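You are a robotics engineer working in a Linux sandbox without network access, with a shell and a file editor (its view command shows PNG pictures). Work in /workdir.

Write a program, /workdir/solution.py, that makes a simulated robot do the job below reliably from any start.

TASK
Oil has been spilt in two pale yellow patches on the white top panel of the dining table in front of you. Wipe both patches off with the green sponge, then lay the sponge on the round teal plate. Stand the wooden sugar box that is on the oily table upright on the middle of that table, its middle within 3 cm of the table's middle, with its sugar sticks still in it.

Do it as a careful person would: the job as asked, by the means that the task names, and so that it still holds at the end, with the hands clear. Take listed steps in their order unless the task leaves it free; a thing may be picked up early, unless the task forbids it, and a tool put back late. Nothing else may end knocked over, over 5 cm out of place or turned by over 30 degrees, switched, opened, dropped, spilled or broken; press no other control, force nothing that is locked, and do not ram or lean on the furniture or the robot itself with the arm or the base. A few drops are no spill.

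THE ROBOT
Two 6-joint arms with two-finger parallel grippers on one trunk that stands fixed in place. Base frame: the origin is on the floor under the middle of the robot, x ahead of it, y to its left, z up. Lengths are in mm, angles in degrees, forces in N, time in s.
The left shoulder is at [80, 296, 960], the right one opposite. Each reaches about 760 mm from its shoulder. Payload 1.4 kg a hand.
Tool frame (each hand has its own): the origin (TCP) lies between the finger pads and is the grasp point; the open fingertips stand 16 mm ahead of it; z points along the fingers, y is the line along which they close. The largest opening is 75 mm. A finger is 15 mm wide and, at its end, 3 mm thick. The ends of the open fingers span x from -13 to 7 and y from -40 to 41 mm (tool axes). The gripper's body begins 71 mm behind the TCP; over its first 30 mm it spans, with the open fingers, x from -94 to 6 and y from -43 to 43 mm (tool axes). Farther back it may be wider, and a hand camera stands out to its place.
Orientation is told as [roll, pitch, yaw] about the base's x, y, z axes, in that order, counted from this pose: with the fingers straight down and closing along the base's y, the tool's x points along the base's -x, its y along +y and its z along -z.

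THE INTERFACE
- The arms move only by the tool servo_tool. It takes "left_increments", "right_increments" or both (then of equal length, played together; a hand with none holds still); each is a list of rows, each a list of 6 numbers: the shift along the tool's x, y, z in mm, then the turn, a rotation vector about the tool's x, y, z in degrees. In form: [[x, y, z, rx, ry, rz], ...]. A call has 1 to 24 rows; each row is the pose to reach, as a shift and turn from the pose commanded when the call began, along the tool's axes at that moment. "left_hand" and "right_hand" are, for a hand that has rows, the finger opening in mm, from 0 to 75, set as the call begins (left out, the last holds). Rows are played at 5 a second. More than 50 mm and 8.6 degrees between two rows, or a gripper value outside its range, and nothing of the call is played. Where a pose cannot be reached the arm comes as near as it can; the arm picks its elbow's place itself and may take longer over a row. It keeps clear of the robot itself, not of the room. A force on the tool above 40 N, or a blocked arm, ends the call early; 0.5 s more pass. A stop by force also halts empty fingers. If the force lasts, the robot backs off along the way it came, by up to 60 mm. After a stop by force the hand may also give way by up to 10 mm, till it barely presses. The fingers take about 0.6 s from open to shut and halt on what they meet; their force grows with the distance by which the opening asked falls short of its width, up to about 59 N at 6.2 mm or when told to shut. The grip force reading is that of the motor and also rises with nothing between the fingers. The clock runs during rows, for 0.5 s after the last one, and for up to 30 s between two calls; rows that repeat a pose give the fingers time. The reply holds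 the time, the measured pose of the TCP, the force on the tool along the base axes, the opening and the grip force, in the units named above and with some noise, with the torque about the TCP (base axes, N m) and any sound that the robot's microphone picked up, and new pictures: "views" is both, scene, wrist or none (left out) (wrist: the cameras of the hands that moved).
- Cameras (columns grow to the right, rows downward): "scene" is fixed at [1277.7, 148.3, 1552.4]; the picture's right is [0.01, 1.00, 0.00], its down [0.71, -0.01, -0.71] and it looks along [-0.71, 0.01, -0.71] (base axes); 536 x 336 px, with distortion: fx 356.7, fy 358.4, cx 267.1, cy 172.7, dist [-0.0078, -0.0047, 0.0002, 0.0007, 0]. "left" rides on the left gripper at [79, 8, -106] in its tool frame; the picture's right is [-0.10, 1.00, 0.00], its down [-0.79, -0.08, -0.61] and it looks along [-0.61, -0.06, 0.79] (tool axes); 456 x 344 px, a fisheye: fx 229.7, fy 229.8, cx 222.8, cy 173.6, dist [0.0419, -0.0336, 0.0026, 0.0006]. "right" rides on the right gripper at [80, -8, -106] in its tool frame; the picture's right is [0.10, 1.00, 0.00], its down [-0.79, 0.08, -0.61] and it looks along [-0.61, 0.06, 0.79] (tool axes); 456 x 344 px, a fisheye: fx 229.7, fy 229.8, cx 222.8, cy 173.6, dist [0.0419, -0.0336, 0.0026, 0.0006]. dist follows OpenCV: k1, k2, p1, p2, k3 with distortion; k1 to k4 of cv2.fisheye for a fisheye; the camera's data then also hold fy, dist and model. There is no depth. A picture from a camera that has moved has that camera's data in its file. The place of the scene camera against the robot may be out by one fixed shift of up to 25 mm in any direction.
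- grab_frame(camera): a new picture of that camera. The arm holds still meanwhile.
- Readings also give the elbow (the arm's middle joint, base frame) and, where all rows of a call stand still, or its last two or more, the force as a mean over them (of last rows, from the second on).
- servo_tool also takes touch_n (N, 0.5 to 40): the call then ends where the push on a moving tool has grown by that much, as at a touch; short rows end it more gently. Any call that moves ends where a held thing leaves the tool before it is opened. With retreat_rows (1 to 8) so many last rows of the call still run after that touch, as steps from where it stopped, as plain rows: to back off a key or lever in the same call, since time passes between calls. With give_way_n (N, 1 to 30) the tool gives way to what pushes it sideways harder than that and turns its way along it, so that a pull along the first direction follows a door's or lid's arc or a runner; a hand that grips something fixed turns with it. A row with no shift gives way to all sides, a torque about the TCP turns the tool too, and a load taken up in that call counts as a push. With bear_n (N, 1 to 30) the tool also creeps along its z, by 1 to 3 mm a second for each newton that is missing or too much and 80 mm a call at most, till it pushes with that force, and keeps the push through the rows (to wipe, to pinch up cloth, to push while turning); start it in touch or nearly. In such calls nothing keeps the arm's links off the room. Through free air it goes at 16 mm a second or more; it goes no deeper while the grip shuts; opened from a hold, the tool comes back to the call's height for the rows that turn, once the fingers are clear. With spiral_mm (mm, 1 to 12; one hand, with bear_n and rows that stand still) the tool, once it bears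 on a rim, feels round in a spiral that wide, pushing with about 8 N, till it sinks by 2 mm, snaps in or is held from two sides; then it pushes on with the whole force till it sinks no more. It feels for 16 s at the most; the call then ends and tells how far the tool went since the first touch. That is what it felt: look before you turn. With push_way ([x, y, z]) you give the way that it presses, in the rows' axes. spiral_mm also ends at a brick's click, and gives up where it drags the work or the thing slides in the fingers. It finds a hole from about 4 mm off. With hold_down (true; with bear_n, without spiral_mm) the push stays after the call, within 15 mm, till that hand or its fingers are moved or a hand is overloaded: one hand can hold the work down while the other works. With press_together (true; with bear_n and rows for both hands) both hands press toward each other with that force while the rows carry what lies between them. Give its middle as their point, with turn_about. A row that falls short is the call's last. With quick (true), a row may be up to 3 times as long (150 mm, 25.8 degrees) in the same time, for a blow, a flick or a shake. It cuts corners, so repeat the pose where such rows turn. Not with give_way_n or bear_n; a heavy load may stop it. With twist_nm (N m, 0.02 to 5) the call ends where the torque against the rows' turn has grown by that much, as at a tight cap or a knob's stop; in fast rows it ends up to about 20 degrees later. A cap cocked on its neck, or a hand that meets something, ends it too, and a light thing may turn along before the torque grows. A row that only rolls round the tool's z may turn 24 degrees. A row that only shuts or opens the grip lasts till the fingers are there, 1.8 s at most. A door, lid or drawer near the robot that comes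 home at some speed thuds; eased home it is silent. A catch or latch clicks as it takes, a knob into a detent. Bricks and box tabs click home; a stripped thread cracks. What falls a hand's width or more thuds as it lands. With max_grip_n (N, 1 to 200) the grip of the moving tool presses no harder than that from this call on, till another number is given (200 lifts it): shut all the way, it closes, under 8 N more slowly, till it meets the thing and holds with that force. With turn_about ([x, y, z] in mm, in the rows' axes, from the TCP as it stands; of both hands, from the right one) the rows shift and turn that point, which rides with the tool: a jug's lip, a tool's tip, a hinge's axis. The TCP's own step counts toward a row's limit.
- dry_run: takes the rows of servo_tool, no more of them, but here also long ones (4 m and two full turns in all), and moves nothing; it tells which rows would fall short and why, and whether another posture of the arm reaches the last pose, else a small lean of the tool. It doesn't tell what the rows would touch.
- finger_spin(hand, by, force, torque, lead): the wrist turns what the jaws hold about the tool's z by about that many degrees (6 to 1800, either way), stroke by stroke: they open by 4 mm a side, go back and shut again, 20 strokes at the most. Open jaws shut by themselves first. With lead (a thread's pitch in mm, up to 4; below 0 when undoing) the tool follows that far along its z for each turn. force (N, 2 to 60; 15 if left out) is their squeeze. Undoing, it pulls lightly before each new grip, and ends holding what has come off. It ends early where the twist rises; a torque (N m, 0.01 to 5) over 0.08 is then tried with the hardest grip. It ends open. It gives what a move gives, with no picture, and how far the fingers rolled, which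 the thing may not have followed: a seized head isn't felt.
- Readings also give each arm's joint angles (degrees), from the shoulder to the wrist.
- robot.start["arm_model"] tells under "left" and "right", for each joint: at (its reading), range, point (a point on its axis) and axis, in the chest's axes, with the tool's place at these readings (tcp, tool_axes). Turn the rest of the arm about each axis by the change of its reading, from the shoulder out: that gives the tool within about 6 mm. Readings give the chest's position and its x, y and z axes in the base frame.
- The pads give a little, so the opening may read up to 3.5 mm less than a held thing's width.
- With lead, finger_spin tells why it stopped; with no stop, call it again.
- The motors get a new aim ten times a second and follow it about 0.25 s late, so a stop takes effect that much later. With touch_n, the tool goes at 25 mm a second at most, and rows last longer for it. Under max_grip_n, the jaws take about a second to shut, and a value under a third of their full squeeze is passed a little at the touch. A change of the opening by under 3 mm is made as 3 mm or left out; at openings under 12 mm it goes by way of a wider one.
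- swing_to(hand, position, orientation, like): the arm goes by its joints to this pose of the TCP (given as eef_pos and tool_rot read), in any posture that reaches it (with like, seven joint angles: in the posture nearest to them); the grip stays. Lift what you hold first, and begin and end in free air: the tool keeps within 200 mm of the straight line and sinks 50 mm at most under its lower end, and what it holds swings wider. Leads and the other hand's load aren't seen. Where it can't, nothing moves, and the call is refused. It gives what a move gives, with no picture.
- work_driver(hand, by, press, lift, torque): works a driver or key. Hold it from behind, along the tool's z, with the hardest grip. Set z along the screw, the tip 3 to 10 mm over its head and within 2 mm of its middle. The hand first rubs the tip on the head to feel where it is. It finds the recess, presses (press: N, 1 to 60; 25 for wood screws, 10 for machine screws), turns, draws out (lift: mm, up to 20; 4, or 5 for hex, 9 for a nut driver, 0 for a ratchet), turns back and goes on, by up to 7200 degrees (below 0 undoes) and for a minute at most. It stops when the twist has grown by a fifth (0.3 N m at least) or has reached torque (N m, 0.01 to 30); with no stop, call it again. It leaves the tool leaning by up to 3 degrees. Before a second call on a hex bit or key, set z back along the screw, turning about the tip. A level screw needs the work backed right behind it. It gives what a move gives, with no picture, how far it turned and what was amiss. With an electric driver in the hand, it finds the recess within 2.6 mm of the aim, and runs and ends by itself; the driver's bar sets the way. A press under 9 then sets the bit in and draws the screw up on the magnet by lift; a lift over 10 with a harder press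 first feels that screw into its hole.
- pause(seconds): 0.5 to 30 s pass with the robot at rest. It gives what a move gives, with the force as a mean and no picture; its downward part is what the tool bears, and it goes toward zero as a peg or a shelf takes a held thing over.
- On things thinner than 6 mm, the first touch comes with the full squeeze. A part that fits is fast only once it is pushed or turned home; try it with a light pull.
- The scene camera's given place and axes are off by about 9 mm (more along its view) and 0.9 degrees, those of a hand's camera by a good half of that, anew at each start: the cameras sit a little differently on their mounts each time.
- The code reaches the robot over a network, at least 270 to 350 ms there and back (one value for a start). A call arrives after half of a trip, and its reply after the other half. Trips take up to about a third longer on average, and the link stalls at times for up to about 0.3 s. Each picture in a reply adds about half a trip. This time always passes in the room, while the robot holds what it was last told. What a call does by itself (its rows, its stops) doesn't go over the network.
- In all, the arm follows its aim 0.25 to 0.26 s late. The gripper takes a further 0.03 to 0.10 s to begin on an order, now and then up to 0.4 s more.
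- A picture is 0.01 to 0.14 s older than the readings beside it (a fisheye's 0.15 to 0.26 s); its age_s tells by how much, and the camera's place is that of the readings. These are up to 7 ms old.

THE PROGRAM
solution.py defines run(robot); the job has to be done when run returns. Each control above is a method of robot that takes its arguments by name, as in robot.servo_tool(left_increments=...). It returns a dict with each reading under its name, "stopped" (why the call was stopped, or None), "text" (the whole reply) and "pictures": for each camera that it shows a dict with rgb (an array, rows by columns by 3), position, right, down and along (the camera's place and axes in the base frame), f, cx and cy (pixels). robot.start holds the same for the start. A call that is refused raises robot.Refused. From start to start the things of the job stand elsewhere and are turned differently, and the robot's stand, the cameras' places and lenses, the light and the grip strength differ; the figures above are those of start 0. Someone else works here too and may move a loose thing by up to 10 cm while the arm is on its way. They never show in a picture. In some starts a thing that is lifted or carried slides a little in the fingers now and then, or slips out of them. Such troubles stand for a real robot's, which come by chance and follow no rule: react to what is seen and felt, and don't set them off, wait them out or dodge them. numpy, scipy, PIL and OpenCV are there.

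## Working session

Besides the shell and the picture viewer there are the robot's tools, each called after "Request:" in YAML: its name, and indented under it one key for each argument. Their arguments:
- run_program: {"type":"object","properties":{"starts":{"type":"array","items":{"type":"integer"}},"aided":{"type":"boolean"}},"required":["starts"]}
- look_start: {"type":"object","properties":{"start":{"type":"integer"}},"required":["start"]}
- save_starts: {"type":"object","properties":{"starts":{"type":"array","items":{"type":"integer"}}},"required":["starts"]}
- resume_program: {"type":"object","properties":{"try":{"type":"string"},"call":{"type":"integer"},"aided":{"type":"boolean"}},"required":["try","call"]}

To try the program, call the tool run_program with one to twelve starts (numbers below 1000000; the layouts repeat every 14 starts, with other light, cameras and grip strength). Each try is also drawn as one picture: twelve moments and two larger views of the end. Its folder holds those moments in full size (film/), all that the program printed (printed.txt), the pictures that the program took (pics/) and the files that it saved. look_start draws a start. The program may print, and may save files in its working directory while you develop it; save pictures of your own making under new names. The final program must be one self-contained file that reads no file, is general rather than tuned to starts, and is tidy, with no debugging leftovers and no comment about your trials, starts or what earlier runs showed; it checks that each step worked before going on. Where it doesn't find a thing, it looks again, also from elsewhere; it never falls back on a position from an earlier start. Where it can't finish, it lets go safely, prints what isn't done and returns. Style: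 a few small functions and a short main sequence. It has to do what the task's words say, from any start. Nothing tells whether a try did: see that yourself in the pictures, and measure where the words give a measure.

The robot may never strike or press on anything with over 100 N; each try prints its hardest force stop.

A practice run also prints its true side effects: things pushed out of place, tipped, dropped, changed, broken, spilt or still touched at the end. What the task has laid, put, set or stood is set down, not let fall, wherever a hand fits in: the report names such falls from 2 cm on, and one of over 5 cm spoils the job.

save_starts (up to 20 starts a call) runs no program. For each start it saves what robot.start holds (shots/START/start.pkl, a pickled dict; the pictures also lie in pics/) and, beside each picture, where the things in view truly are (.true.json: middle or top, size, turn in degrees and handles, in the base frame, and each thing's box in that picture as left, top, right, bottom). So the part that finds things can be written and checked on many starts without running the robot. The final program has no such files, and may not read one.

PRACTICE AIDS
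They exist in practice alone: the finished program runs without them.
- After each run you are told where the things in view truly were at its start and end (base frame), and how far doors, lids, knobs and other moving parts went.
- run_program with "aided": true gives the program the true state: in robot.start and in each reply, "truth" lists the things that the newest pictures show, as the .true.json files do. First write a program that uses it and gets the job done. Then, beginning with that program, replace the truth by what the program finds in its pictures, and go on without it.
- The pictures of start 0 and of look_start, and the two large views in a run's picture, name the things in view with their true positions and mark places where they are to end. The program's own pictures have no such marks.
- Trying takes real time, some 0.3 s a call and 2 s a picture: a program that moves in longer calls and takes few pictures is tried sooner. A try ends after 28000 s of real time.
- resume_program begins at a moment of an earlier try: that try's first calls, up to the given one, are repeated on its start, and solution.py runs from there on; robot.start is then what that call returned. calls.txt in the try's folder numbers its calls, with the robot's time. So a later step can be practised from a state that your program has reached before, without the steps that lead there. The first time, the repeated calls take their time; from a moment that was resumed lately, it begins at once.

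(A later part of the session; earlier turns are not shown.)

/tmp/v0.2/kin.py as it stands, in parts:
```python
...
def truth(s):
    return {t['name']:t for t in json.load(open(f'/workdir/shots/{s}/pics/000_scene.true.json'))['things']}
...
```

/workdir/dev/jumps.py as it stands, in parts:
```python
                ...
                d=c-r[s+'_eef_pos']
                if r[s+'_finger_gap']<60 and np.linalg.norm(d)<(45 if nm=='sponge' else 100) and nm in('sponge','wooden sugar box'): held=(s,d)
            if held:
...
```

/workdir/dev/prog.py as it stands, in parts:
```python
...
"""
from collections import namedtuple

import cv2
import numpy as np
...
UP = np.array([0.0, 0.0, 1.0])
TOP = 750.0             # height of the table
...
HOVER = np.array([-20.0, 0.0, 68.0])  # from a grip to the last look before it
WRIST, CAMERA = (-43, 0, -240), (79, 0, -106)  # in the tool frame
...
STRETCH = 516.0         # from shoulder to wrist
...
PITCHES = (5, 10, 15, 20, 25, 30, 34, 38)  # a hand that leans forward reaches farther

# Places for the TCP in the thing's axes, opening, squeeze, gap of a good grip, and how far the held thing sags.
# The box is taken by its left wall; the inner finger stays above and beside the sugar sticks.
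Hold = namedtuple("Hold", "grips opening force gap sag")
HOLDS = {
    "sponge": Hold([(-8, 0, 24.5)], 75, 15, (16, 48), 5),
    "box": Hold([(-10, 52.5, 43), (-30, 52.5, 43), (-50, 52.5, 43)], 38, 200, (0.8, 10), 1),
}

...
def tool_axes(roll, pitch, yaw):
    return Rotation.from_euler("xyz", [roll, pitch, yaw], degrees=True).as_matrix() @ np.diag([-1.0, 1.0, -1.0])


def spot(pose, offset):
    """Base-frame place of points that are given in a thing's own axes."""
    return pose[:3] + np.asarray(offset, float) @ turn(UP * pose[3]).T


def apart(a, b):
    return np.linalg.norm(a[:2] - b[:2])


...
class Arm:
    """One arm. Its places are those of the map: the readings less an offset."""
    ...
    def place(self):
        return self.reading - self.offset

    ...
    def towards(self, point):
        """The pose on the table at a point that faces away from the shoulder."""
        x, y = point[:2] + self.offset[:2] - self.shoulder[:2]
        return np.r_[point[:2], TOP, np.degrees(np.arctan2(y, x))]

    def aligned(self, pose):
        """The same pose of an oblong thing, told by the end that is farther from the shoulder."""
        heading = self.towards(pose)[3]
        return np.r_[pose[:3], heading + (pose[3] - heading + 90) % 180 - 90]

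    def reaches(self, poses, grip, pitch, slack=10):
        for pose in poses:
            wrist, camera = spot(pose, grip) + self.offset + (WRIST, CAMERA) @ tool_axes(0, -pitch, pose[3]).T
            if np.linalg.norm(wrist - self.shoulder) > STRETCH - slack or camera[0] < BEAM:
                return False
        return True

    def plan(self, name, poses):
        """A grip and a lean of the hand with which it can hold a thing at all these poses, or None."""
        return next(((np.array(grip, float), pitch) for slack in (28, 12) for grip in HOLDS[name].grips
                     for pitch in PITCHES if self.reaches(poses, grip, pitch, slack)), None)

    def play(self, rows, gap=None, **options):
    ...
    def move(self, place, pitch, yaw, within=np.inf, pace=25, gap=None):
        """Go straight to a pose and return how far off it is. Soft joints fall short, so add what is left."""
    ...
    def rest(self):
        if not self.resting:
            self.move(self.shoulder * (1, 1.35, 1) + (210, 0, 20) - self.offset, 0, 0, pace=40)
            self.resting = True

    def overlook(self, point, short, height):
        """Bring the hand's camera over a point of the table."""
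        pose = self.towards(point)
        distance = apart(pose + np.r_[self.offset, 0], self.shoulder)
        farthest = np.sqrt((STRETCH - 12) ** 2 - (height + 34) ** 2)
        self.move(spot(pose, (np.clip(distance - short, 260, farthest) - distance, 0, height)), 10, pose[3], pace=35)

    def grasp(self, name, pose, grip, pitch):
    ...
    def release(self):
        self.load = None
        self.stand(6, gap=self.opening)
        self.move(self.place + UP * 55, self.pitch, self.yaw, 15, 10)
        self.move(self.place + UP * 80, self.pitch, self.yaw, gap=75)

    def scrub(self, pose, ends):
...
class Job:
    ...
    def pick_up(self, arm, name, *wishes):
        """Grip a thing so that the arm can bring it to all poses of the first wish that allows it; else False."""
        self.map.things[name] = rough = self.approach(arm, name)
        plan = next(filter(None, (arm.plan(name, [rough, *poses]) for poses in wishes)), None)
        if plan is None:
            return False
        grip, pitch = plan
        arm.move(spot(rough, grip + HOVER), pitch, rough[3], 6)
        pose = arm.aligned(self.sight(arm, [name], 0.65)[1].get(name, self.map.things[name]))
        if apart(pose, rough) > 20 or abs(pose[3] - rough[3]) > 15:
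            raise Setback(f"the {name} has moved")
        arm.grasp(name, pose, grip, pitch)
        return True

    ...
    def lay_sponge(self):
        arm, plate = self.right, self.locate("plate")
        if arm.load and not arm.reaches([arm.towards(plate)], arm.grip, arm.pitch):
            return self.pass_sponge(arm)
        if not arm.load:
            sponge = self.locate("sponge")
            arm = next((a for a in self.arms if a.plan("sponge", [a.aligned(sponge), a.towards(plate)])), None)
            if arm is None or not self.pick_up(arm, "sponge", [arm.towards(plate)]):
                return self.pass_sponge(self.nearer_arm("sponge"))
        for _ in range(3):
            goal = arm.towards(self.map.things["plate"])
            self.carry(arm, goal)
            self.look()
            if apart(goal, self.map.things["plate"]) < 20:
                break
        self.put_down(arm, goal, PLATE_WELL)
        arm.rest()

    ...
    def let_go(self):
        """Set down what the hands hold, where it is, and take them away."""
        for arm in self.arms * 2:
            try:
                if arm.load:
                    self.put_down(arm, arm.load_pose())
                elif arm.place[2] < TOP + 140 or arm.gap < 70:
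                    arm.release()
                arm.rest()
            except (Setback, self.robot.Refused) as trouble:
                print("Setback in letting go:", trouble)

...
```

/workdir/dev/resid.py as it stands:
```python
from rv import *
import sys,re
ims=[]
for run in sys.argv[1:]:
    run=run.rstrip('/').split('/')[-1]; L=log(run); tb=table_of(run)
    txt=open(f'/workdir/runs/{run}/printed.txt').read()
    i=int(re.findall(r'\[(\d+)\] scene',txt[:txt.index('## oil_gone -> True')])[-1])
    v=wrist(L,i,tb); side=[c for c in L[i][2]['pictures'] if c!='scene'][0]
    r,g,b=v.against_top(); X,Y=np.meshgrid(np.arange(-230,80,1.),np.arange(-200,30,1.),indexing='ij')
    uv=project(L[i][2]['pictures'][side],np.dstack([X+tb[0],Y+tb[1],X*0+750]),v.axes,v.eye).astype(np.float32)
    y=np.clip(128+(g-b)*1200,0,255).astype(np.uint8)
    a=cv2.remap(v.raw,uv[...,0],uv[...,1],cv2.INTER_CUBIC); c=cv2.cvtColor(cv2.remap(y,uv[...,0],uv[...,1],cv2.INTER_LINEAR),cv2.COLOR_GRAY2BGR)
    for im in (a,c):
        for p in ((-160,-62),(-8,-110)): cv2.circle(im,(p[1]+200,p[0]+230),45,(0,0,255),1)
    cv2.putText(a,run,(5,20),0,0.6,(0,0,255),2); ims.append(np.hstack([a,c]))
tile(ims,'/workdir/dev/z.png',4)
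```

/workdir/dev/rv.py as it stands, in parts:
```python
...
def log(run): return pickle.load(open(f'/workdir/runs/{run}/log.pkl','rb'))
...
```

Request:
run_program:
  starts: [12,68,60,61,62,63,64,65]
  aided: true

```text
start 12: the program ran to its end; ended at 202 s after 115 calls; force stops 4, the hardest at 40 N; side effects: none; picture: runs/016_start12/film.png
truly, at the start (base frame, mm): sponge middle [450.0, -150.0, 766.0]; teal plate middle [398.0, 176.0, 758.0], turned 92.0 degrees; wooden sugar box middle [640.0, 180.0, 777.0], turned 0.0 degrees; first dining table top [605.0, 40.0, 750.0], turned 0.0 degrees; sugar stick middle [640.0, 155.0, 759.0], turned 0.0 degrees; sugar stick middle [640.0, 180.0, 759.0], turned 0.0 degrees; sugar stick middle [640.0, 205.0, 759.0], turned 0.0 degrees
truly, at the end (base frame, mm): sponge middle [388.0, 182.0, 772.0]; teal plate middle [398.0, 176.0, 758.0], turned 92.0 degrees; wooden sugar box middle [606.0, 46.0, 777.0], turned 1.0 degrees; first dining table top [605.0, 40.0, 750.0], turned 0.0 degrees
                                                                                                                                                                                                                                                                                                                                                                                                                                                                                                                                                                                                                                                                                                                                                                                                                                                                                                                                                                                                                                                                                                                                                                                                                                                                                                                                           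                                                                                                                                                                                                                                                                                                                                                                                                                                                                                                                                                                                                                                                                                                                                                                                                                                                                                                                                                                                                                                                                                                                                                                                                                                                     end

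start 68: the program ran to its end; ended at 179 s after 99 calls; force stops 0; side effects: none; picture: runs/016_start68/film.png
truly, at the start (base frame, mm): sponge middle [450.0, -150.0, 766.0]; teal plate middle [398.0, 176.0, 758.0], turned 92.0 degrees; wooden sugar box middle [640.0, 180.0, 777.0], turned 0.0 degrees; first dining table top [605.0, 40.0, 750.0], turned 0.0 degrees; sugar stick middle [640.0, 155.0, 759.0], turned 0.0 degrees; sugar stick middle [640.0, 180.0, 759.0], turned 0.0 degrees; sugar stick middle [640.0, 205.0, 759.0], turned 0.0 degrees
truly, at the end (base frame, mm): sponge middle [396.0, 180.0, 772.0]; teal plate middle [398.0, 176.0, 758.0], turned 92.0 degrees; wooden sugar box middle [604.0, 43.0, 777.0], turned 0.0 degrees; first dining table top [605.0, 40.0, 750.0], turned 0.0 degrees
                                                                                                                                                                                                                                                                                                                                                                                                                                                                                                                                                                                                                                                                                                                                                                                                                                                                                                                                                                                                                                                                                                                                                                                                                                                                                                                                                                                                                                                                                                                                                                                                     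                                                                                                                                                                                                                                                                                                                                                                                                                                                                                                                                                                                                                                                                                                                                                                                                                                                                                                                                                                                           end

start 60: the program ran to its end; ended at 183 s after 104 calls; force stops 0; side effects: none; picture: runs/016_start60/film.png
truly, at the start (base frame, mm): sponge middle [450.0, -200.0, 766.0]; teal plate middle [409.0, 221.0, 758.0], turned 46.0 degrees; wooden sugar box middle [680.0, 141.0, 777.0], turned 0.0 degrees; first dining table top [605.0, -10.0, 750.0], turned 0.0 degrees; sugar stick middle [680.0, 141.0, 759.0], turned 0.0 degrees; sugar stick middle [680.0, 116.0, 759.0], turned 0.0 degrees; sugar stick middle [680.0, 166.0, 759.0], turned 0.0 degrees
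truly, at the end (base frame, mm): sponge middle [407.0, 228.0, 772.0]; teal plate middle [409.0, 221.0, 758.0], turned 46.0 degrees; wooden sugar box middle [603.0, -15.0, 777.0], turned 2.0 degrees; first dining table top [605.0, -10.0, 750.0], turned 0.0 degrees
                                                                                                                                                                                                                                                                                                                                                                                                                                                                                                                                                                                                                                                                                                                                                                                                                                                                                                                                                                                                                                                                                                                                                                                                                                                                                                                                                                                                                                                                                                                                                                                                                                                                                                                                                                                                                                                                                                                                                                                                                                                                                                                                                                                                                     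                                                                                                                                                                                                                                                                                                                                                                           end

start 61: the program ran to its end; ended at 193 s after 106 calls; force stops 0; side effects: none; picture: runs/016_start61/film.png
truly, at the start (base frame, mm): sponge middle [450.0, -150.0, 766.0]; teal plate middle [359.0, 164.0, 758.0], turned -178.0 degrees; wooden sugar box middle [599.0, 187.0, 777.0], turned 0.0 degrees; first dining table top [605.0, 40.0, 750.0], turned 0.0 degrees; sugar stick middle [599.0, 162.0, 759.0], turned 0.0 degrees; sugar stick middle [599.0, 187.0, 759.0], turned 0.0 degrees; sugar stick middle [599.0, 212.0, 759.0], turned 0.0 degrees
truly, at the end (base frame, mm): sponge middle [357.0, 153.0, 772.0]; teal plate middle [359.0, 164.0, 758.0], turned -178.0 degrees; wooden sugar box middle [601.0, 36.0, 777.0], turned 2.0 degrees; first dining table top [605.0, 40.0, 750.0], turned 0.0 degrees
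                                                                                                                                                                                                                                                                                                                                                                                                                                                                                                                                                                                                                                                                                                                                                                                                                                                                                                                                                                                                                                                                                                                                                                                                                                                                                                                                                                                                                                                                                                                                                                                                                                                                                                                                                                                                                                                                                                                                                                                                                                                                                                                                                                                                                                                                                                                                                                                                                                                                                                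                                                                                                end

start 62: the program ran to its end; ended at 186 s after 104 calls; force stops 0; side effects: none; picture: runs/016_start62/film.png
truly, at the start (base frame, mm): sponge middle [400.0, -200.0, 766.0]; teal plate middle [313.0, 165.0, 758.0], turned 66.0 degrees; wooden sugar box middle [537.0, 142.0, 777.0], turned 0.0 degrees; first dining table top [555.0, -10.0, 750.0], turned 0.0 degrees; sugar stick middle [537.0, 117.0, 759.0], turned 0.0 degrees; sugar stick middle [537.0, 142.0, 759.0], turned 0.0 degrees; sugar stick middle [537.0, 167.0, 759.0], turned 0.0 degrees
truly, at the end (base frame, mm): sponge middle [313.0, 152.0, 772.0]; teal plate middle [313.0, 165.0, 758.0], turned 66.0 degrees; wooden sugar box middle [556.0, -7.0, 777.0], turned -6.0 degrees; first dining table top [555.0, -10.0, 750.0], turned 0.0 degrees
                                                                                                                                                                                                                                                                                                                                                                                                                                                                                                                                                                                                                                                                                                                                                                                                                                                                                                                                                                                                                                                                                                                                                                                                                                                                                                                                                                                                                                                                                            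                                                                                                                                                                                                                                                                                                                                                                                                                                                                                                                                                                                                                                                                                                                                                                                                                                                                                                                                                                                                                                                                                                    end

start 63: the program ran to its end; ended at 189 s after 108 calls; force stops 0; side effects: none; picture: runs/016_start63/film.png
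truly, at the start (base frame, mm): sponge middle [400.0, -150.0, 766.0]; teal plate middle [358.0, 162.0, 758.0], turned 86.0 degrees; wooden sugar box middle [659.0, 166.0, 777.0], turned 0.0 degrees; first dining table top [555.0, 40.0, 750.0], turned 0.0 degrees; sugar stick middle [659.0, 141.0, 759.0], turned 0.0 degrees; sugar stick middle [659.0, 166.0, 759.0], turned 0.0 degrees; sugar stick middle [659.0, 191.0, 759.0], turned 0.0 degrees
truly, at the end (base frame, mm): sponge middle [353.0, 159.0, 772.0]; teal plate middle [358.0, 162.0, 758.0], turned 86.0 degrees; wooden sugar box middle [553.0, 38.0, 777.0], turned 1.0 degrees; first dining table top [555.0, 40.0, 750.0], turned 0.0 degrees
                                                                                                                                                                                                                                                                                                                                                                                                                                                                                                                                                                                                                                                                                                                                                                                                                                                                                                                                                                                                                                                                                                                                                                                                                                                                                                                                                                                                                                                                                                                                                                                                                                                                                                                                                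                                                                                                                                                                                                                                                                                                                                                                                                                                                                                                                                                                                                                                                                                                                                                                                                                                                end

start 64: the program ran to its end; ended at 185 s after 109 calls; force stops 0; side effects: none; picture: runs/016_start64/film.png
truly, at the start (base frame, mm): sponge middle [450.0, -100.0, 766.0]; teal plate middle [371.0, 236.0, 758.0], turned 155.0 degrees; wooden sugar box middle [661.0, 245.0, 777.0], turned 0.0 degrees; first dining table top [605.0, 90.0, 750.0], turned 0.0 degrees; sugar stick middle [661.0, 220.0, 759.0], turned 0.0 degrees; sugar stick middle [661.0, 245.0, 759.0], turned 0.0 degrees; sugar stick middle [661.0, 270.0, 759.0], turned 0.0 degrees
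truly, at the end (base frame, mm): sponge middle [367.0, 239.0, 772.0]; teal plate middle [371.0, 236.0, 758.0], turned 155.0 degrees; wooden sugar box middle [611.0, 92.0, 777.0], turned 0.0 degrees; first dining table top [605.0, 90.0, 750.0], turned 0.0 degrees
                                                                                                                                                                                                                                                                                                                                                                                                                                                                                                                                                                                                                                                                                                                                                                                                                                                                                                                                                                                                                                                                                                                                                                                                                                                                                                                                                                                                                                                                                                                                                                                                                                                                                                                                                                                                                                                                                                                                                                                                                                                                                                                                                                                                                      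                                                                                                                                                                                                                                                                                                                                                                          end

start 65: the program ran to its end; ended at 186 s after 102 calls; force stops 0; side effects: none; picture: runs/016_start65/film.png
truly, at the start (base frame, mm): sponge middle [450.0, -150.0, 766.0]; teal plate middle [374.0, 184.0, 758.0], turned -111.0 degrees; wooden sugar box middle [618.0, 128.0, 777.0], turned 0.0 degrees; first dining table top [605.0, 40.0, 750.0], turned 0.0 degrees; sugar stick middle [618.0, 153.0, 759.0], turned 0.0 degrees; sugar stick middle [618.0, 128.0, 759.0], turned 0.0 degrees; sugar stick middle [618.0, 103.0, 759.0], turned 0.0 degrees
truly, at the end (base frame, mm): sponge middle [370.0, 187.0, 772.0]; teal plate middle [374.0, 184.0, 758.0], turned -111.0 degrees; wooden sugar box middle [603.0, 40.0, 777.0], turned 3.0 degrees; first dining table top [605.0, 40.0, 750.0], turned 0.0 degrees
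                                                                                                                                                                                                                                                                                                                                                                                                                                                                                                                                                                                                                                                                                                                                                                                                                                                                                                                                                                                                                                                                                                                                                                                                                                                                                                                                                                                                                                                                                                                                                                                                                                                                                                                                                                                                                                                                                                                                                                                                                                                                                                                                                                                                                                                                                                                                                                                                                                                                                                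                                                                                                end
```

```bash
cd /workdir; grep -n -E "Setback|Not done|Traceback" runs/016*/printed.txt | cut -c1-250; n=$(grep -n -m1 STOPPED runs/016_start12/printed.txt | cut -d: -f1); sed -n "$((n-22)),\$p" runs/016_start12/printed.txt | grep -v -E "^(left_|right_|chest|clock)" | cut -c1-330 | head -90; cd dev; python jumps.py ../runs/016*
```

```text
runs/016_start12/printed.txt:184:Setback: stopped in row 1 (left hand): the force on the tool passed its limit at 40 N (the readings are from after the stop); the commanded pose is now the measured one
runs/016_start12/printed.txt:209:Setback in letting go: stopped in row 2 (left hand): the force on the tool passed its limit at 40 N (the readings are from after the stop); the commanded pose is now the measured one
runs/016_start12/printed.txt:233:Setback in letting go: stopped in row 2 (left hand): the force on the tool passed its limit at 40 N (the readings are from after the stop); the commanded pose is now the measured one
  80 t142.9 l n1 [610.4 244.  857.2] [0.2, -33.5, -0.9] F[9.9, -2.0, -1.0] gap 75.0 0.1N   
  81 t143.9 l n1 [610.4 244.4 856.6] [0.1, -33.4, -0.8] F[6.5, -0.9, -0.5] gap 75.0 0.2N  {'views': 'both'} 
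    [81] scene  sponge [379 193  52] 0.96 plate [395 182   0] 0.86 box [640 191  -1] 0.89 table [606.2  50.    0.2]
    [81] wrist box [643.1 196.9 753.8  -2.7] score 0.84
    offset left [  9.1 -16.4   8.4]
  82 t146.0 l n2 [618.9 244.1 854. ] [-0.3, -35.3, -1.7] F[-11.4, 1.5, -1.3] gap 38.0 0.1N 38  
  83 t147.2 l n2 [620.  244.4 840.4] [0.2, -34.3, -2.7] F[-7.2, 0.2, -0.8] gap 38.0 0.1N 38  
  84 t148.5 l n2 [621.9 244.  826.9] [-0.2, -33.6, -2.8] F[-1.8, 0.4, -0.6] gap 38.0 0.1N 38  
  85 t150.1 l n4 [629.1 244.7 804. ] [0.1, -33.6, -2.8] F[-12.2, 1.4, 1.0] gap 38.0 0.2N 38  
  86 t151.5 l n3 [633.4 243.9 791.9] [0.0, -34.0, -2.8] F[-8.5, 0.5, 0.9] gap 38.0 0.1N 38  
  87 t154.5 l n8 [635.9 243.9 793. ] [0.1, -34.7, -2.7] F[-5.9, -0.4, 1.2] gap 5.7 55.9N 0 {'max_grip_n': 200} 
  88 t155.7 l n2 [629.6 245.1 796.8] [0.2, -32.4, -2.7] F[-11.0, 1.5, -1.3] gap 5.7 56.0N   
  89 t156.9 l n2 [634.  243.9 802.3] [0.2, -33.3, -2.8] F[-13.3, 2.1, -1.3] gap 5.7 56.3N   
  90 t158.0 l n1 [637.4 244.9 804.8] [0.2, -34.0, -3.0] F[-3.7, 0.1, -0.5] gap 5.7 56.6N   
  91 t160.8 l n10 [600.8 104.5 817.1] [-0.4, -34.8, 0.3] F[-7.4, 3.6, -0.7] gap 5.7 55.8N   
  92 t161.8 l n1 [597.7 104.2 805. ] [0.6, -33.8, 0.0] F[-14.7, 6.6, -1.5] gap 5.7 56.3N   
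## put_down
  93 t163.0 l n2 [598.  100.7 796.3] [-0.4, -34.3, 0.6] F[9.3, -3.4, -0.3] gap 5.7 56.0N   
  94 t165.8 l n10 [598.4  99.1 793.6] [-1.0, -34.5, 0.8] F[5.5, -1.8, 2.9] gap 5.7 56.1N  {'bear_n': 1.5} 
  95 t168.2 l n6 [601.4  97.9 794.8] [-1.5, -35.2, 1.1] F[5.3, -2.0, 1.0] gap 37.6 0.0N 38  
  96 t170.3 l n6 [598.5  97.3 845.5] [0.2, -34.1, 0.2] F[-13.3, 6.1, 0.6] gap 37.6 0.0N   
  97 t171.9 l n4 [593.  100.1 907.1] [1.2, -32.1, -0.4] F[-18.0, 8.4, -5.7] gap 74.5 0.0N 75  ["left hand out of reach, approached as far as the arm can: row 4 (row 4: the arm can't take that pose from this posture; short by 6.0 mm and 0.0 degrees)"]
STOPPED stopped in row 1 (left hand): the force on the tool passed its limit at 40 N (the readings are from after the stop); the commanded pose is now the measured one clock: 172.8
left joints allow a turn about the tool's z of: [10.0, -100.0]
stops so far: 1, the hardest at 40 N
stopped in row 1 (left hand): the force on the tool passed its limit at 40 N (the readings are from after the sto
STOPPED stopped (left hand): the force on the tool passed its limit at 40 N (the readings are from after the stop); the commanded pose is now the measured one clock: 173.9
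stops so far: 2, the hardest at 40 N
stopped (left hand): the force on the tool passed its limit at 40 N (the readings are from after t
  99 t173.9 l n12 [568.8 111.6 863.3] [4.9, -24.3, -2.1] F[6.5, -2.4, -1.4] gap 74.5 0.0N   ['stops so far: 2, the hardest at 40 N', 'stopped (left hand): the force on the tool passed its limit at 40 N (the readings are from after the stop); the commanded pose is now the measured one']
Setback: stopped in row 1 (left hand): the force on the tool passed its limit at 40 N (the readings are from after the stop); the commanded pose is now the measured one
## let_go
  100 t176.2 l n6 [572.6 110.3 867.4] [4.4, -25.3, -1.9] F[10.5, -5.4, 1.2] gap 37.6 0.1N 38  ['stops so far: 2, the hardest at 40 N']
STOPPED stopped in row 2 (left hand): the force on the tool passed its limit at 40 N (the readings are from after the stop); the commanded pose is now the measured one clock: 177.3
left hand out of reach, approached as far as the arm can: row 1 (row 1: the arm can't take that pose from this posture; short by 7.0 mm and 3.0 degrees)
left joints allow a turn about the tool's z of: [140.0, -100.0]
  102 t180.1 l n6 [553.2 119.2 850.5] [6.6, -19.7, -2.7] F[1.9, -0.9, -1.9] gap 37.6 0.0N   ['stops so far: 3, the hardest at 40 N']
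Setback in letting go: stopped in row 2 (left hand): the force on the tool passed its limit at 40 N (the readings are from after the stop); the commanded pose is now the measured one
  103 t182.1 l n6 [553.3 119.2 850.7] [6.6, -19.7, -2.7] F[2.1, -1.6, -1.5] gap 37.6 0.0N 38  ['stops so far: 3, the hardest at 40 N']
STOPPED stopped in row 2 (left hand): the force on the tool passed its limit at 40 N (the readings are from after the stop); the commanded pose is now the measured one clock: 183.3
left hand out of reach, approached as far as the arm can: row 1 (row 1: the arm can't take that pose from this posture; short by 7.0 mm and 3.0 degrees)
left joints allow a turn about the tool's z of: [140.0, -100.0]
  105 t186.1 l n6 [540.1 124.  830.2] [8.1, -15.4, -3.2] F[8.1, -4.7, -1.5] gap 37.6 0.0N   ['stops so far: 4, the hardest at 40 N']
Setback in letting go: stopped in row 2 (left hand): the force on the tool passed its limit at 40 N (the readings are from after the stop); the commanded pose is now the measured one
## box_centred
    [106] scene  sponge None 0.00 plate [403 186   0] 0.77 box [609  57   1] 0.91 table [606.2  50.    0.2]
## box_centred -> True
## sponge_laid
    [107] scene  sponge None 0.00 plate [403 186   1] 0.79 box [609  57   1] 0.91 table [606.2  50.    0.2]
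    [108] scene  sponge None 0.00 plate [403 186   1] 0.78 box [609  57   1] 0.92 table [606.2  50.    0.2]
  109 t190.8 l n8 [314.4 218.8 969.3] [0.3, -11.4, -20.8] F[4.8, -3.3, 4.0] gap 37.6 0.0N   ['stops so far: 4, the hardest at 40 N']
  110 t191.8 l n1 [315.9 218.9 969.4] [0.3, -11.9, -20.8] F[3.8, -2.1, 2.5] gap 37.6 0.1N  {'views': 'both'} ['stops so far: 4, the hardest at 40 N']
    [110] scene  sponge [379 193  52] 0.97 plate [396 186   1] 0.92 box [609  57   2] 0.90 table [606.2  50.    0.2]
    [110] wrist plate [308.8 219.6 747.7  -2.8] score 0.47
    [110] wrist box [468.1  75.7 751.7 -86.9] score 0.57
    offset left [  9.1 -16.4   8.4]
  111 t194.9 l n6 [277.3 414.6 967.2] [-0.4, -0.4, -0.4] F[-5.7, -2.4, -3.2] gap 37.6 0.2N   ['stops so far: 4, the hardest at 40 N']
    [111] wrist sponge [325.6 223.3 744.8  52.6] score 0.86
## sponge_laid -> True
## let_go
  112 t197.0 l n6 [277.3 414.6 967.3] [-0.4, -0.4, -0.4] F[-2.4, -1.4, -2.1] gap 37.6 0.0N 38  ['stops so far: 4, the hardest at 40 N']
  113 t199.0 l n6 [ 287.   418.7 1021. ] [0.6, -2.1, 0.0] F[-5.0, -2.2, -5.1] gap 37.6 0.0N   ['stops so far: 4, the hardest at 40 N']
  114 t200.5 l n4 [ 287.5  418.4 1021.9] [0.7, -2.2, -0.1] F[-2.6, -1.1, -3.1] gap 74.5 0.1N 75  ['left hand out of reach, approached as far as the arm can: row 1 (row 1: joint 4 at its end (1 is at the shoulder); short by 19.0 mm and 1.0 degrees)', 'stops so far: 4, the hardest at 40 N']
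  115 t201.7 l n2 [272.2 413.7 975.2] [-0.9, 2.3, 0.0] F[0.9, 0.3, 1.1] gap 74.5 0.1N   ['stops so far: 4, the hardest at 40 N']
                                                                                                                                                                                                                                                                                                                                          
016_start12 65:slide sponge -8 z792 gap22.9 83:slide ar box 14 z777 gap38.0 84:slide ar box 14 z777 gap38.0 85:slide ar box 23 z777 gap38.0 86:slide ar box 12 z777 gap38.0 96:slide ar box -54 z777 gap37.6
016_start60 62:slide sponge -7 z797 gap25.6 81:slide ar box 8 z777 gap38.0 83:slide ar box 12 z777 gap38.0 86:slide ar box 22 z777 gap38.0 89:slide ar box 10 z777 gap38.0 99:slide ar box -51 z777 gap37.6
016_start61 64:slide sponge -7 z800 gap31.2 85:slide ar box 9 z777 gap38.0 86:slide ar box 10 z777 gap38.0 89:slide ar box 25 z777 gap38.0 90:slide ar box 9 z777 gap38.0 100:slide ar box -40 z777 gap37.7 101:slide ar box -20 z777 gap37.7
016_start62 83:slide ar box 12 z777 gap38.1 84:slide ar box 24 z777 gap38.1 88:slide ar box 10 z777 gap38.1 99:slide ar box -53 z777 gap37.4
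016_start63 90:slide ar box 10 z777 gap38.1 91:slide ar box 13 z777 gap38.1 92:slide ar box 29 z777 gap38.1 103:slide ar box -37 z777 gap37.7
016_start64 85:slide ar box 11 z777 gap37.9 87:slide ar box 21 z777 gap37.9 89:slide ar box 20 z777 gap37.9 90:slide ar box 10 z777 gap37.9 96:slide ar box -23 z779 gap5.1 102:slide ar box 17 z777 gap38.1 103:slide ar box -32 z777 gap38.1 104:slide ar box -26 z777 gap38.1
016_start65 64:slide sponge -8 z794 gap27.4 82:slide ar box 12 z777 gap38.2 83:slide ar box 16 z777 gap38.2 84:slide ar box 22 z777 gap38.2 86:slide ar box 10 z777 gap38.2 97:slide ar box -44 z777 gap37.4
016_start68 81:slide ar box 13 z777 gap38.0 82:slide ar box 26 z777 gap38.0 83:slide ar box 10 z777 gap38.0 93:slide ar box -40 z777 gap37.6
```

View /workdir/runs/016_start12/film.png

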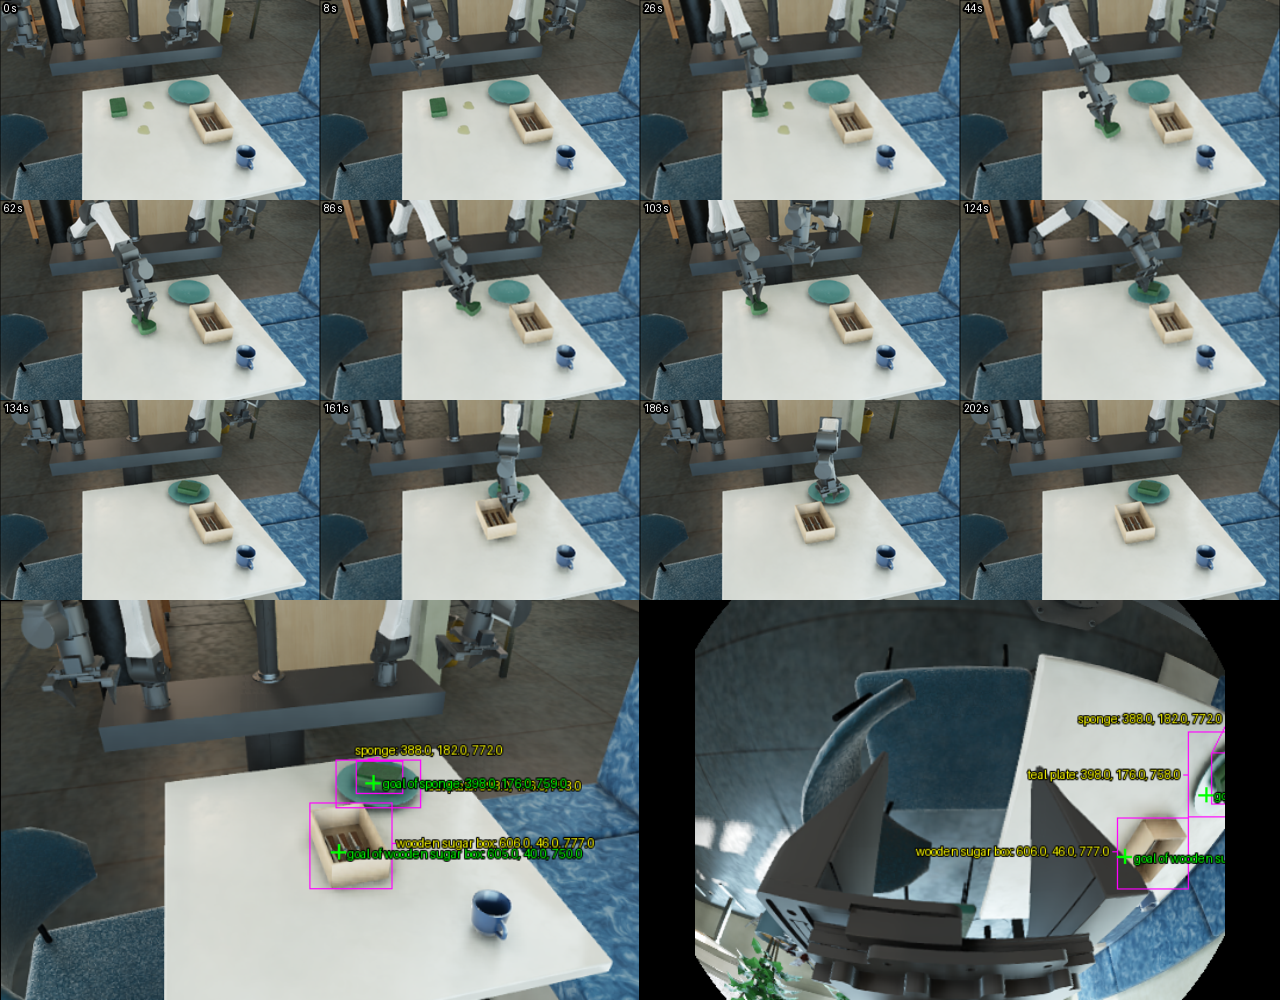

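```bash
cd /workdir/dev; python - <<'EOF'
s=open('prog.py').read()
def rep(a,b):
    global s
    assert s.count(a)==1,(s.count(a),a)
    s=s.replace(a,b)
rep('''            self.move(self.shoulder * (1, 1.35, 1) + (210, 0, 20) - self.offset, 0, 0, pace=40)
''','''            self.move(self.shoulder * (1, 1.35, 1) + (210, 0, 20) - self.offset, 0, 0, pace=40, gap=75)
''')
rep('''    def overlook(self, point, short, height):
        """Bring the hand's camera over a point of the table."""
        pose = self.towards(point)
        distance = apart(pose + np.r_[self.offset, 0], self.shoulder)
        farthest = np.sqrt((STRETCH - 12) ** 2 - (height + 34) ** 2)
        self.move(spot(pose, (np.clip(distance - short, 260, farthest) - distance, 0, height)), 10, pose[3], pace=35)
''','''    def move_near(self, place, pitch, yaw):
        """Go as near to a high pose as the elbow stays bent: a stretched arm misreads forces."""
        wrist = place + self.offset + tool_axes(0, -pitch, yaw) @ WRIST - self.shoulder
        share = np.sqrt((STRETCH - 18) ** 2 - wrist[2] ** 2) / np.hypot(*wrist[:2])
        self.move(place - wrist * (1, 1, 0) * max(0, 1 - share), pitch, yaw, pace=30, gap=75)

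    def overlook(self, point, short, height):
        """Bring the hand's camera over a point of the table."""
        pose = self.towards(point)
        distance = apart(pose + np.r_[self.offset, 0], self.shoulder)
        self.move_near(spot(pose, (max(-short, 260 - distance), 0, height)), 10, pose[3])
''')
rep('''        self.move(self.place + UP * 55, self.pitch, self.yaw, 15, 10)
        self.move(self.place + UP * 80, self.pitch, self.yaw, gap=75)
''','''        self.move(spot(np.r_[self.place, self.yaw], HOVER), self.pitch, self.yaw, pace=10)
        self.move_near(self.place + UP * 70, self.pitch, self.yaw)
''')
rep('''                elif arm.place[2] < TOP + 140 or arm.gap < 70:''','''                elif arm.place[2] < TOP + 130:''')
open('prog.py','w').write(s)
j=open('jumps.py').read().replace("r[s+'_finger_gap']<60","r[s+'_finger_gap']<(60 if nm=='sponge' else 15)")
open('jumps.py','w').write(j)
EOF
cat > t_stretch.py <<'EOF'
from rv import *
import sys
for run in sys.argv[1:]:
    run=run.rstrip('/').split('/')[-1]; L=log(run); out=[]
    for s,sy in (('left',296),('right',-296)):
        best=(0,); F=(0,)
        for i,(n,k,r) in enumerate(L):
            if s+'_eef_pos' not in r: continue
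            w=np.array(r[s+'_eef_pos'])+prog.tool_axes(*r[s+'_tool_rot'])@prog.WRIST-(80,sy,960)
            best=max(best,(round(np.linalg.norm(w)),i)); F=max(F,(round(np.linalg.norm(r[s+'_contact_force'])),i))
        out+=[s,best,F]
    print(run,*out,[i for i,(n,k,r) in enumerate(L) if 'out of reach' in r.get('text','')])
EOF
python t_stretch.py ../runs/01[236]*; cat prog.py rec.py > ../solution.py
```

```text
012_start2 left (509, 100) (16, 110) right (484, 19) (13, 24) []
012_start4 left (505, 75) (14, 57) right (510, 69) (16, 62) []
012_start5 left (508, 61) (13, 92) right (478, 72) (11, 29) []
012_start6 left (516, 96) (14, 90) right (496, 71) (12, 18) []
012_start7 left (507, 75) (14, 74) right (506, 69) (13, 65) []
012_start8 left (503, 61) (13, 78) right (500, 73) (14, 67) []
013_start10 left (507, 137) (13, 93) right (473, 35) (13, 34) []
013_start11 left (509, 106) (14, 127) right (493, 19) (15, 18) []
013_start12 left (511, 101) (16, 59) right (495, 71) (14, 17) []
013_start14 left (509, 126) (14, 126) right (486, 20) (14, 39) []
013_start15 left (507, 61) (15, 91) right (479, 21) (12, 65) []
013_start26 left (506, 59) (16, 58) right (491, 71) (14, 64) []
013_start28 left (508, 125) (15, 119) right (481, 19) (13, 27) []
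013_start38 left (510, 119) (11, 112) right (476, 18) (13, 17) []
013_start45 left (505, 82) (14, 99) right (492, 35) (13, 35) []
013_start52 left (508, 96) (13, 55) right (471, 16) (12, 20) []
013_start54 left (506, 77) (17, 60) right (493, 72) (14, 72) []
013_start9 left (511, 99) (14, 94) right (492, 72) (13, 19) []
016_start12 left (515, 97) (21, 97) right (509, 72) (14, 64) [97, 101, 104, 114]
016_start60 left (514, 100) (15, 83) right (521, 70) (16, 62) []
016_start61 left (516, 102) (17, 96) right (484, 72) (12, 38) [102]
016_start62 left (516, 100) (14, 57) right (506, 71) (13, 64) [100]
016_start63 left (507, 84) (12, 64) right (510, 78) (12, 70) []
016_start64 left (504, 79) (14, 84) right (497, 73) (16, 66) []
016_start65 left (516, 98) (14, 97) right (497, 71) (15, 63) []
016_start68 left (510, 95) (17, 56) right (507, 69) (15, 61) []
```

```bash
cd /workdir/dev; cat > t_range.py <<'EOF'
from rv import *
import collections
rng=np.random.default_rng(0)
def mk(side,off):
    a=prog.Arm.__new__(prog.Arm); a.side=side; a.shoulder=np.array([80.,296 if side=='left' else -296,960]); a.offset=off; return a
C=collections.Counter(); ex=collections.defaultdict(list)
for s in range(14):
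    T=truth(s); t=np.array(T['first dining table']['top'][:2]); q=np.array(T['sponge']['corners']); e=q[0]-q[1]
    print(s,t,np.array(T['sponge']['centre'][:2])-t,round(np.degrees(np.arctan2(e[1],e[0]))))
for it in range(1800):
    t=np.array([[555,605,655][it%3],[-10,40,90][it//3%3]],float)
    L,R=mk('left',rng.normal(0,6,3)),mk('right',rng.normal(0,6,3))
    P=lambda xy,yaw=0:np.r_[xy,750,yaw]
    sp=P(t+(rng.uniform(-280,-130),rng.uniform(-240,-100)),rng.uniform(-20,20))
    pl=P(t+(rng.uniform(-265,-180),rng.uniform(80,255))); bx=P(t+(rng.uniform(-40,115),rng.uniform(70,250)))
    poses=[R.towards(t+(-160,-62)),R.towards(t+(-8,-110))]; mid=P([430,-30])
    def rec(k,x): C[tuple(t),k]+=1; ex[k].append(x)
    if not R.plan('sponge',[R.aligned(sp)]+poses):
        if not R.plan('sponge',[R.aligned(mid)]+poses): rec('patch',t)
        elif not R.plan('sponge',[R.aligned(sp),mid]): rec('sponge',sp)
        else: rec('regrip',sp)
    if not (L.plan('sponge',[L.aligned(mid),L.towards(pl)]) or R.plan('sponge',[R.aligned(mid),R.towards(pl)])): rec('plate',pl)
    if not L.plan('box',[L.aligned(bx),P(t)]): rec('box',bx)
for k in sorted(C): print(np.array(k[0]),k[1],C[k],'/200')
for k,v in ex.items(): print(k,np.min(v,0).round(),np.max(v,0).round())
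EOF
python t_range.py
```

```text
0 [605.  90.] [-271. -154.] 7
1 [605.  40.] [-155. -190.] 0
2 [605.  90.] [-146. -157.] 4
3 [655.  40.] [-155. -190.] 0
4 [605. -10.] [-155. -190.] 0
5 [605.  40.] [-155. -190.] 0
6 [555. -10.] [-155. -190.] 0
7 [555.  40.] [-155. -190.] 0
8 [605.  90.] [-155. -190.] 0
9 [605.  40.] [-155. -190.] 0
10 [605.  40.] [-155. -190.] 0
11 [655.  40.] [-267. -117.] 6
12 [605.  40.] [-155. -190.] 0
13 [605.  90.] [-155. -190.] 0
[555. -10.] regrip 8 /200
[555. -10.] sponge 14 /200
[555.  40.] plate 1 /200
[555.  40.] regrip 16 /200
[555.  40.] sponge 28 /200
[555.  90.] plate 3 /200
[555.  90.] regrip 33 /200
[555.  90.] sponge 15 /200
[605. -10.] box 2 /200
[655. -10.] box 50 /200
[655.  40.] box 41 /200
[655.  90.] box 48 /200
[655.  90.] patch 168 /200
box [701.  62. 750.   0.] [770. 339. 750.   0.]
patch [655.  90.] [655.  90.]
regrip [ 281. -243.  750.  -19.] [319. -11. 750.  19.]
sponge [ 275. -235.  750.  -20.] [301. -15. 750.  20.]
plate [290. 286. 750.   0.] [297. 324. 750.   0.]
```

```bash
cd /workdir/dev; python - <<'EOF'
s=open('prog.py').read()
def rep(a,b):
    global s
    assert s.count(a)==1,(s.count(a),a)
    s=s.replace(a,b)
rep('''from collections import namedtuple
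''','''from collections import namedtuple
from itertools import product
''')
rep('''# Places for the TCP in the thing's axes, opening, squeeze, gap of a good grip, and how far the held thing sags.
# The box is taken by its left wall; the inner finger stays above and beside the sugar sticks.
Hold = namedtuple("Hold", "grips opening force gap sag")
HOLDS = {
    "sponge": Hold([(-8, 0, 24.5)], 75, 15, (16, 48), 5),
    "box": Hold([(-10, 52.5, 43), (-30, 52.5, 43), (-50, 52.5, 43)], 38, 200, (0.8, 10), 1),
}''','''# The TCP's places along the thing with the hand's leans (the good ones, then makeshift ones), its place across
# and above the foot, the opening, the squeeze, the gap of a good grip, and how far the held thing sags.
# The box is taken by its left wall, with the inner finger above and beside the sugar sticks.
Hold = namedtuple("Hold", "ways across height opening force gap sag")
HOLDS = {
    "sponge": Hold([([-8], PITCHES), ([-24, 12], PITCHES)], 0, 24.5, 75, 15, (16, 48), 5),
    "box": Hold([([-10, -30, -50], PITCHES), ([-50], [41, 44])], 52.5, 43, 38, 200, (0.8, 10), 1),
}''')
rep('''    def plan(self, name, poses):
        """A grip and a lean of the hand with which it can hold a thing at all these poses, or None."""
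        return next(((np.array(grip, float), pitch) for slack in (28, 12) for grip in HOLDS[name].grips
                     for pitch in PITCHES if self.reaches(poses, grip, pitch, slack)), None)
''','''    def plan(self, name, pose, *wishes):
        """A grip on a thing and a lean of the hand that reach all poses of the earliest wish, or None."""
        hold = HOLDS[name]
        for way in hold.ways:
            for goals, slack, along, pitch in product(wishes, (28, 12), *way):
                grip = np.array([along, hold.across, hold.height])
                if self.reaches([pose, *goals], grip, pitch, slack):
                    return grip, pitch
        return None
''')
rep('''        plan = next(filter(None, (arm.plan(name, [rough, *poses]) for poses in wishes)), None)
''','''        plan = arm.plan(name, rough, *wishes)
''')
rep('''a.plan("sponge", [a.aligned(sponge), a.towards(plate)])''','''a.plan("sponge", a.aligned(sponge), [a.towards(plate)])''')
open('prog.py','w').write(s)
t=open('t_range.py').read()
import re
t=t.replace("[R.aligned(sp)]+poses","R.aligned(sp),poses").replace("[R.aligned(mid)]+poses","R.aligned(mid),poses").replace("[R.aligned(sp),mid]","R.aligned(sp),[mid]").replace("[L.aligned(mid),L.towards(pl)]","L.aligned(mid),[L.towards(pl)]").replace("[R.aligned(mid),R.towards(pl)]","R.aligned(mid),[R.towards(pl)]").replace("[L.aligned(bx),P(t)]","L.aligned(bx),[P(t)]")
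open('t_range.py','w').write(t)
EOF
python t_range.py | tail -n +15
```

```text
[555. -10.] regrip 8 /200
[555. -10.] sponge 3 /200
[555.  40.] regrip 29 /200
[555.  40.] sponge 1 /200
[555.  90.] regrip 28 /200
[555.  90.] sponge 1 /200
[655. -10.] box 23 /200
[655.  40.] box 9 /200
[655.  90.] box 4 /200
[655.  90.] patch 4 /200
sponge [ 276. -195.  750.   -2.] [ 279. -118.  750.   12.]
box [735.  63. 750.   0.] [770. 338. 750.   0.]
regrip [ 275. -235.  750.  -20.] [301. -11. 750.  20.]
patch [655.  90.] [655.  90.]
```

```bash
cd /workdir/dev; cat > force1.py <<'EOF'

HOLDS["sponge"] = HOLDS["sponge"]._replace(ways=[([-24], PITCHES)])
HOLDS["box"] = HOLDS["box"]._replace(ways=[([-50], [44])])
EOF
cat prog.py rec.py force1.py > ../solution.py
```

```text
(no output)
```

Request:
run_program:
  starts: [67,73,72]
  aided: true

```text
start 67: the program ran to its end; ended at 276 s after 152 calls; force stops 0; side effects: none; picture: runs/017_start67/film.png
truly, at the start (base frame, mm): sponge middle [388.0, -77.0, 766.0]; teal plate middle [395.0, 261.0, 758.0], turned -14.0 degrees; wooden sugar box middle [674.0, 167.0, 777.0], turned 0.0 degrees; first dining table top [655.0, 40.0, 750.0], turned 0.0 degrees; sugar stick middle [674.0, 142.0, 759.0], turned 0.0 degrees; sugar stick middle [674.0, 167.0, 759.0], turned 0.0 degrees; sugar stick middle [674.0, 192.0, 759.0], turned 0.0 degrees
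truly, at the end (base frame, mm): sponge middle [391.0, 248.0, 772.0]; teal plate middle [395.0, 261.0, 758.0], turned -14.0 degrees; wooden sugar box middle [658.0, 33.0, 777.0], turned 0.0 degrees; first dining table top [655.0, 40.0, 750.0], turned 0.0 degrees
                                                                                                                                                                                                                                                                                                                                                                                                                                                                                                                                                                                                                                                                                                                                                                                                                                                                                                                                                                                                                                                                                                                                                                                                                                                                                                                                                                                                                                                                                                                                                                                                                                                                                                                                                                                                                                                                                                                                                                                                                                                                                                                                                                                                                      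                                                                                                                                                                                                                                                                                                                                                                          end

start 73: the program ran to its end; ended at 189 s after 104 calls; force stops 0; side effects: none; picture: runs/017_start73/film.png
truly, at the start (base frame, mm): sponge middle [500.0, -150.0, 766.0]; teal plate middle [406.0, 141.0, 758.0], turned -93.0 degrees; wooden sugar box middle [679.0, 273.0, 777.0], turned 0.0 degrees; first dining table top [655.0, 40.0, 750.0], turned 0.0 degrees; sugar stick middle [679.0, 248.0, 759.0], turned 0.0 degrees
truly, at the end (base frame, mm): sponge middle [408.0, 148.0, 772.0]; teal plate middle [406.0, 141.0, 758.0], turned -94.0 degrees; wooden sugar box middle [667.0, 43.0, 777.0], turned 2.0 degrees; first dining table top [655.0, 40.0, 750.0], turned 0.0 degrees
                                                                                                                                                                                                                                                                                                                                                                                                                                                                                                                                                                                                                                                                                                                                                                                                                                                                                                                                                                                                                                                                                                                                                                                                                                                                                                                                               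                                                                                                                                                                                                                                                                                                                                                                                                                                                                                                                                                                                                                                                                                                                                                                                                                                                                                                                                                                                                                                                                                                                                                                                                                                                 end

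start 72: the program ran to its end; ended at 224 s after 126 calls; force stops 0; side effects: none; picture: runs/017_start72/film.png
truly, at the start (base frame, mm): sponge middle [459.0, -67.0, 766.0]; teal plate middle [375.0, 323.0, 758.0], turned 72.0 degrees; wooden sugar box middle [712.0, 183.0, 777.0], turned 0.0 degrees; first dining table top [605.0, 90.0, 750.0], turned 0.0 degrees; sugar stick middle [712.0, 208.0, 759.0], turned 0.0 degrees; sugar stick middle [712.0, 183.0, 759.0], turned 0.0 degrees; sugar stick middle [712.0, 158.0, 759.0], turned 0.0 degrees
truly, at the end (base frame, mm): sponge middle [377.0, 319.0, 772.0]; teal plate middle [375.0, 323.0, 758.0], turned 72.0 degrees; wooden sugar box middle [614.0, 86.0, 777.0], turned -1.0 degrees; first dining table top [605.0, 90.0, 750.0], turned 0.0 degrees
                                                                                                                                                                                                                                                                                                                                                                                                                                                                                                                                                                                                                                                                                                                                                                                                                                                                                                                                                                                                                                                                                                                                                                                                                                                                                                                                                                                                                                                                                                                                                                                                    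                                                                                                                                                                                                                                                                                                                                                                                                                                                                                                                                                                                                                                                                                                                                                                                                                                                                                                                                                                                            end
```

```bash
cd /workdir; grep -n -E "Setback|Not done|Traceback|^## (oil|pass|wipe|centre|lay)" runs/017*/printed.txt | cut -c1-200; cd dev; python jumps.py ../runs/017*; python t_stretch.py ../runs/017*; python resid.py ../runs/016* ../runs/017* | tail -15
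```

```text
runs/017_start67/printed.txt:3:## oil_gone
runs/017_start67/printed.txt:6:## oil_gone -> False
runs/017_start67/printed.txt:7:## wipe_oil
runs/017_start67/printed.txt:30:## wipe
runs/017_start67/printed.txt:53:## wipe
runs/017_start67/printed.txt:76:## oil_gone
runs/017_start67/printed.txt:86:## oil_gone -> True
runs/017_start67/printed.txt:89:## lay_sponge
runs/017_start67/printed.txt:91:## pass_sponge
runs/017_start67/printed.txt:106:## lay_sponge
runs/017_start67/printed.txt:144:## centre_box
runs/017_start67/printed.txt:194:Setback: the box slipped out of the fingers
runs/017_start67/printed.txt:203:## centre_box
runs/017_start72/printed.txt:2:## oil_gone
runs/017_start72/printed.txt:5:## oil_gone -> False
runs/017_start72/printed.txt:6:## wipe_oil
runs/017_start72/printed.txt:29:## wipe
runs/017_start72/printed.txt:51:## wipe
runs/017_start72/printed.txt:73:## oil_gone
runs/017_start72/printed.txt:83:## oil_gone -> True
runs/017_start72/printed.txt:86:## lay_sponge
runs/017_start72/printed.txt:88:## pass_sponge
runs/017_start72/printed.txt:103:## lay_sponge
runs/017_start72/printed.txt:144:## centre_box
runs/017_start73/printed.txt:2:## oil_gone
runs/017_start73/printed.txt:5:## oil_gone -> False
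runs/017_start73/printed.txt:6:## wipe_oil
runs/017_start73/printed.txt:29:## wipe
runs/017_start73/printed.txt:53:## wipe
runs/017_start73/printed.txt:76:## oil_gone
runs/017_start73/printed.txt:85:## oil_gone -> True
runs/017_start73/printed.txt:88:## lay_sponge
runs/017_start73/printed.txt:108:## centre_box
017_start67 119:slide ar box -44 z777 gap0.0
017_start72
017_start73
017_start67 left (504, 100) (13, 126) right (475, 19) (14, 29) []
017_start72 left (504, 59) (14, 58) right (488, 19) (16, 18) []
017_start73 left (499, 62) (13, 94) right (483, 19) (13, 24) []
```

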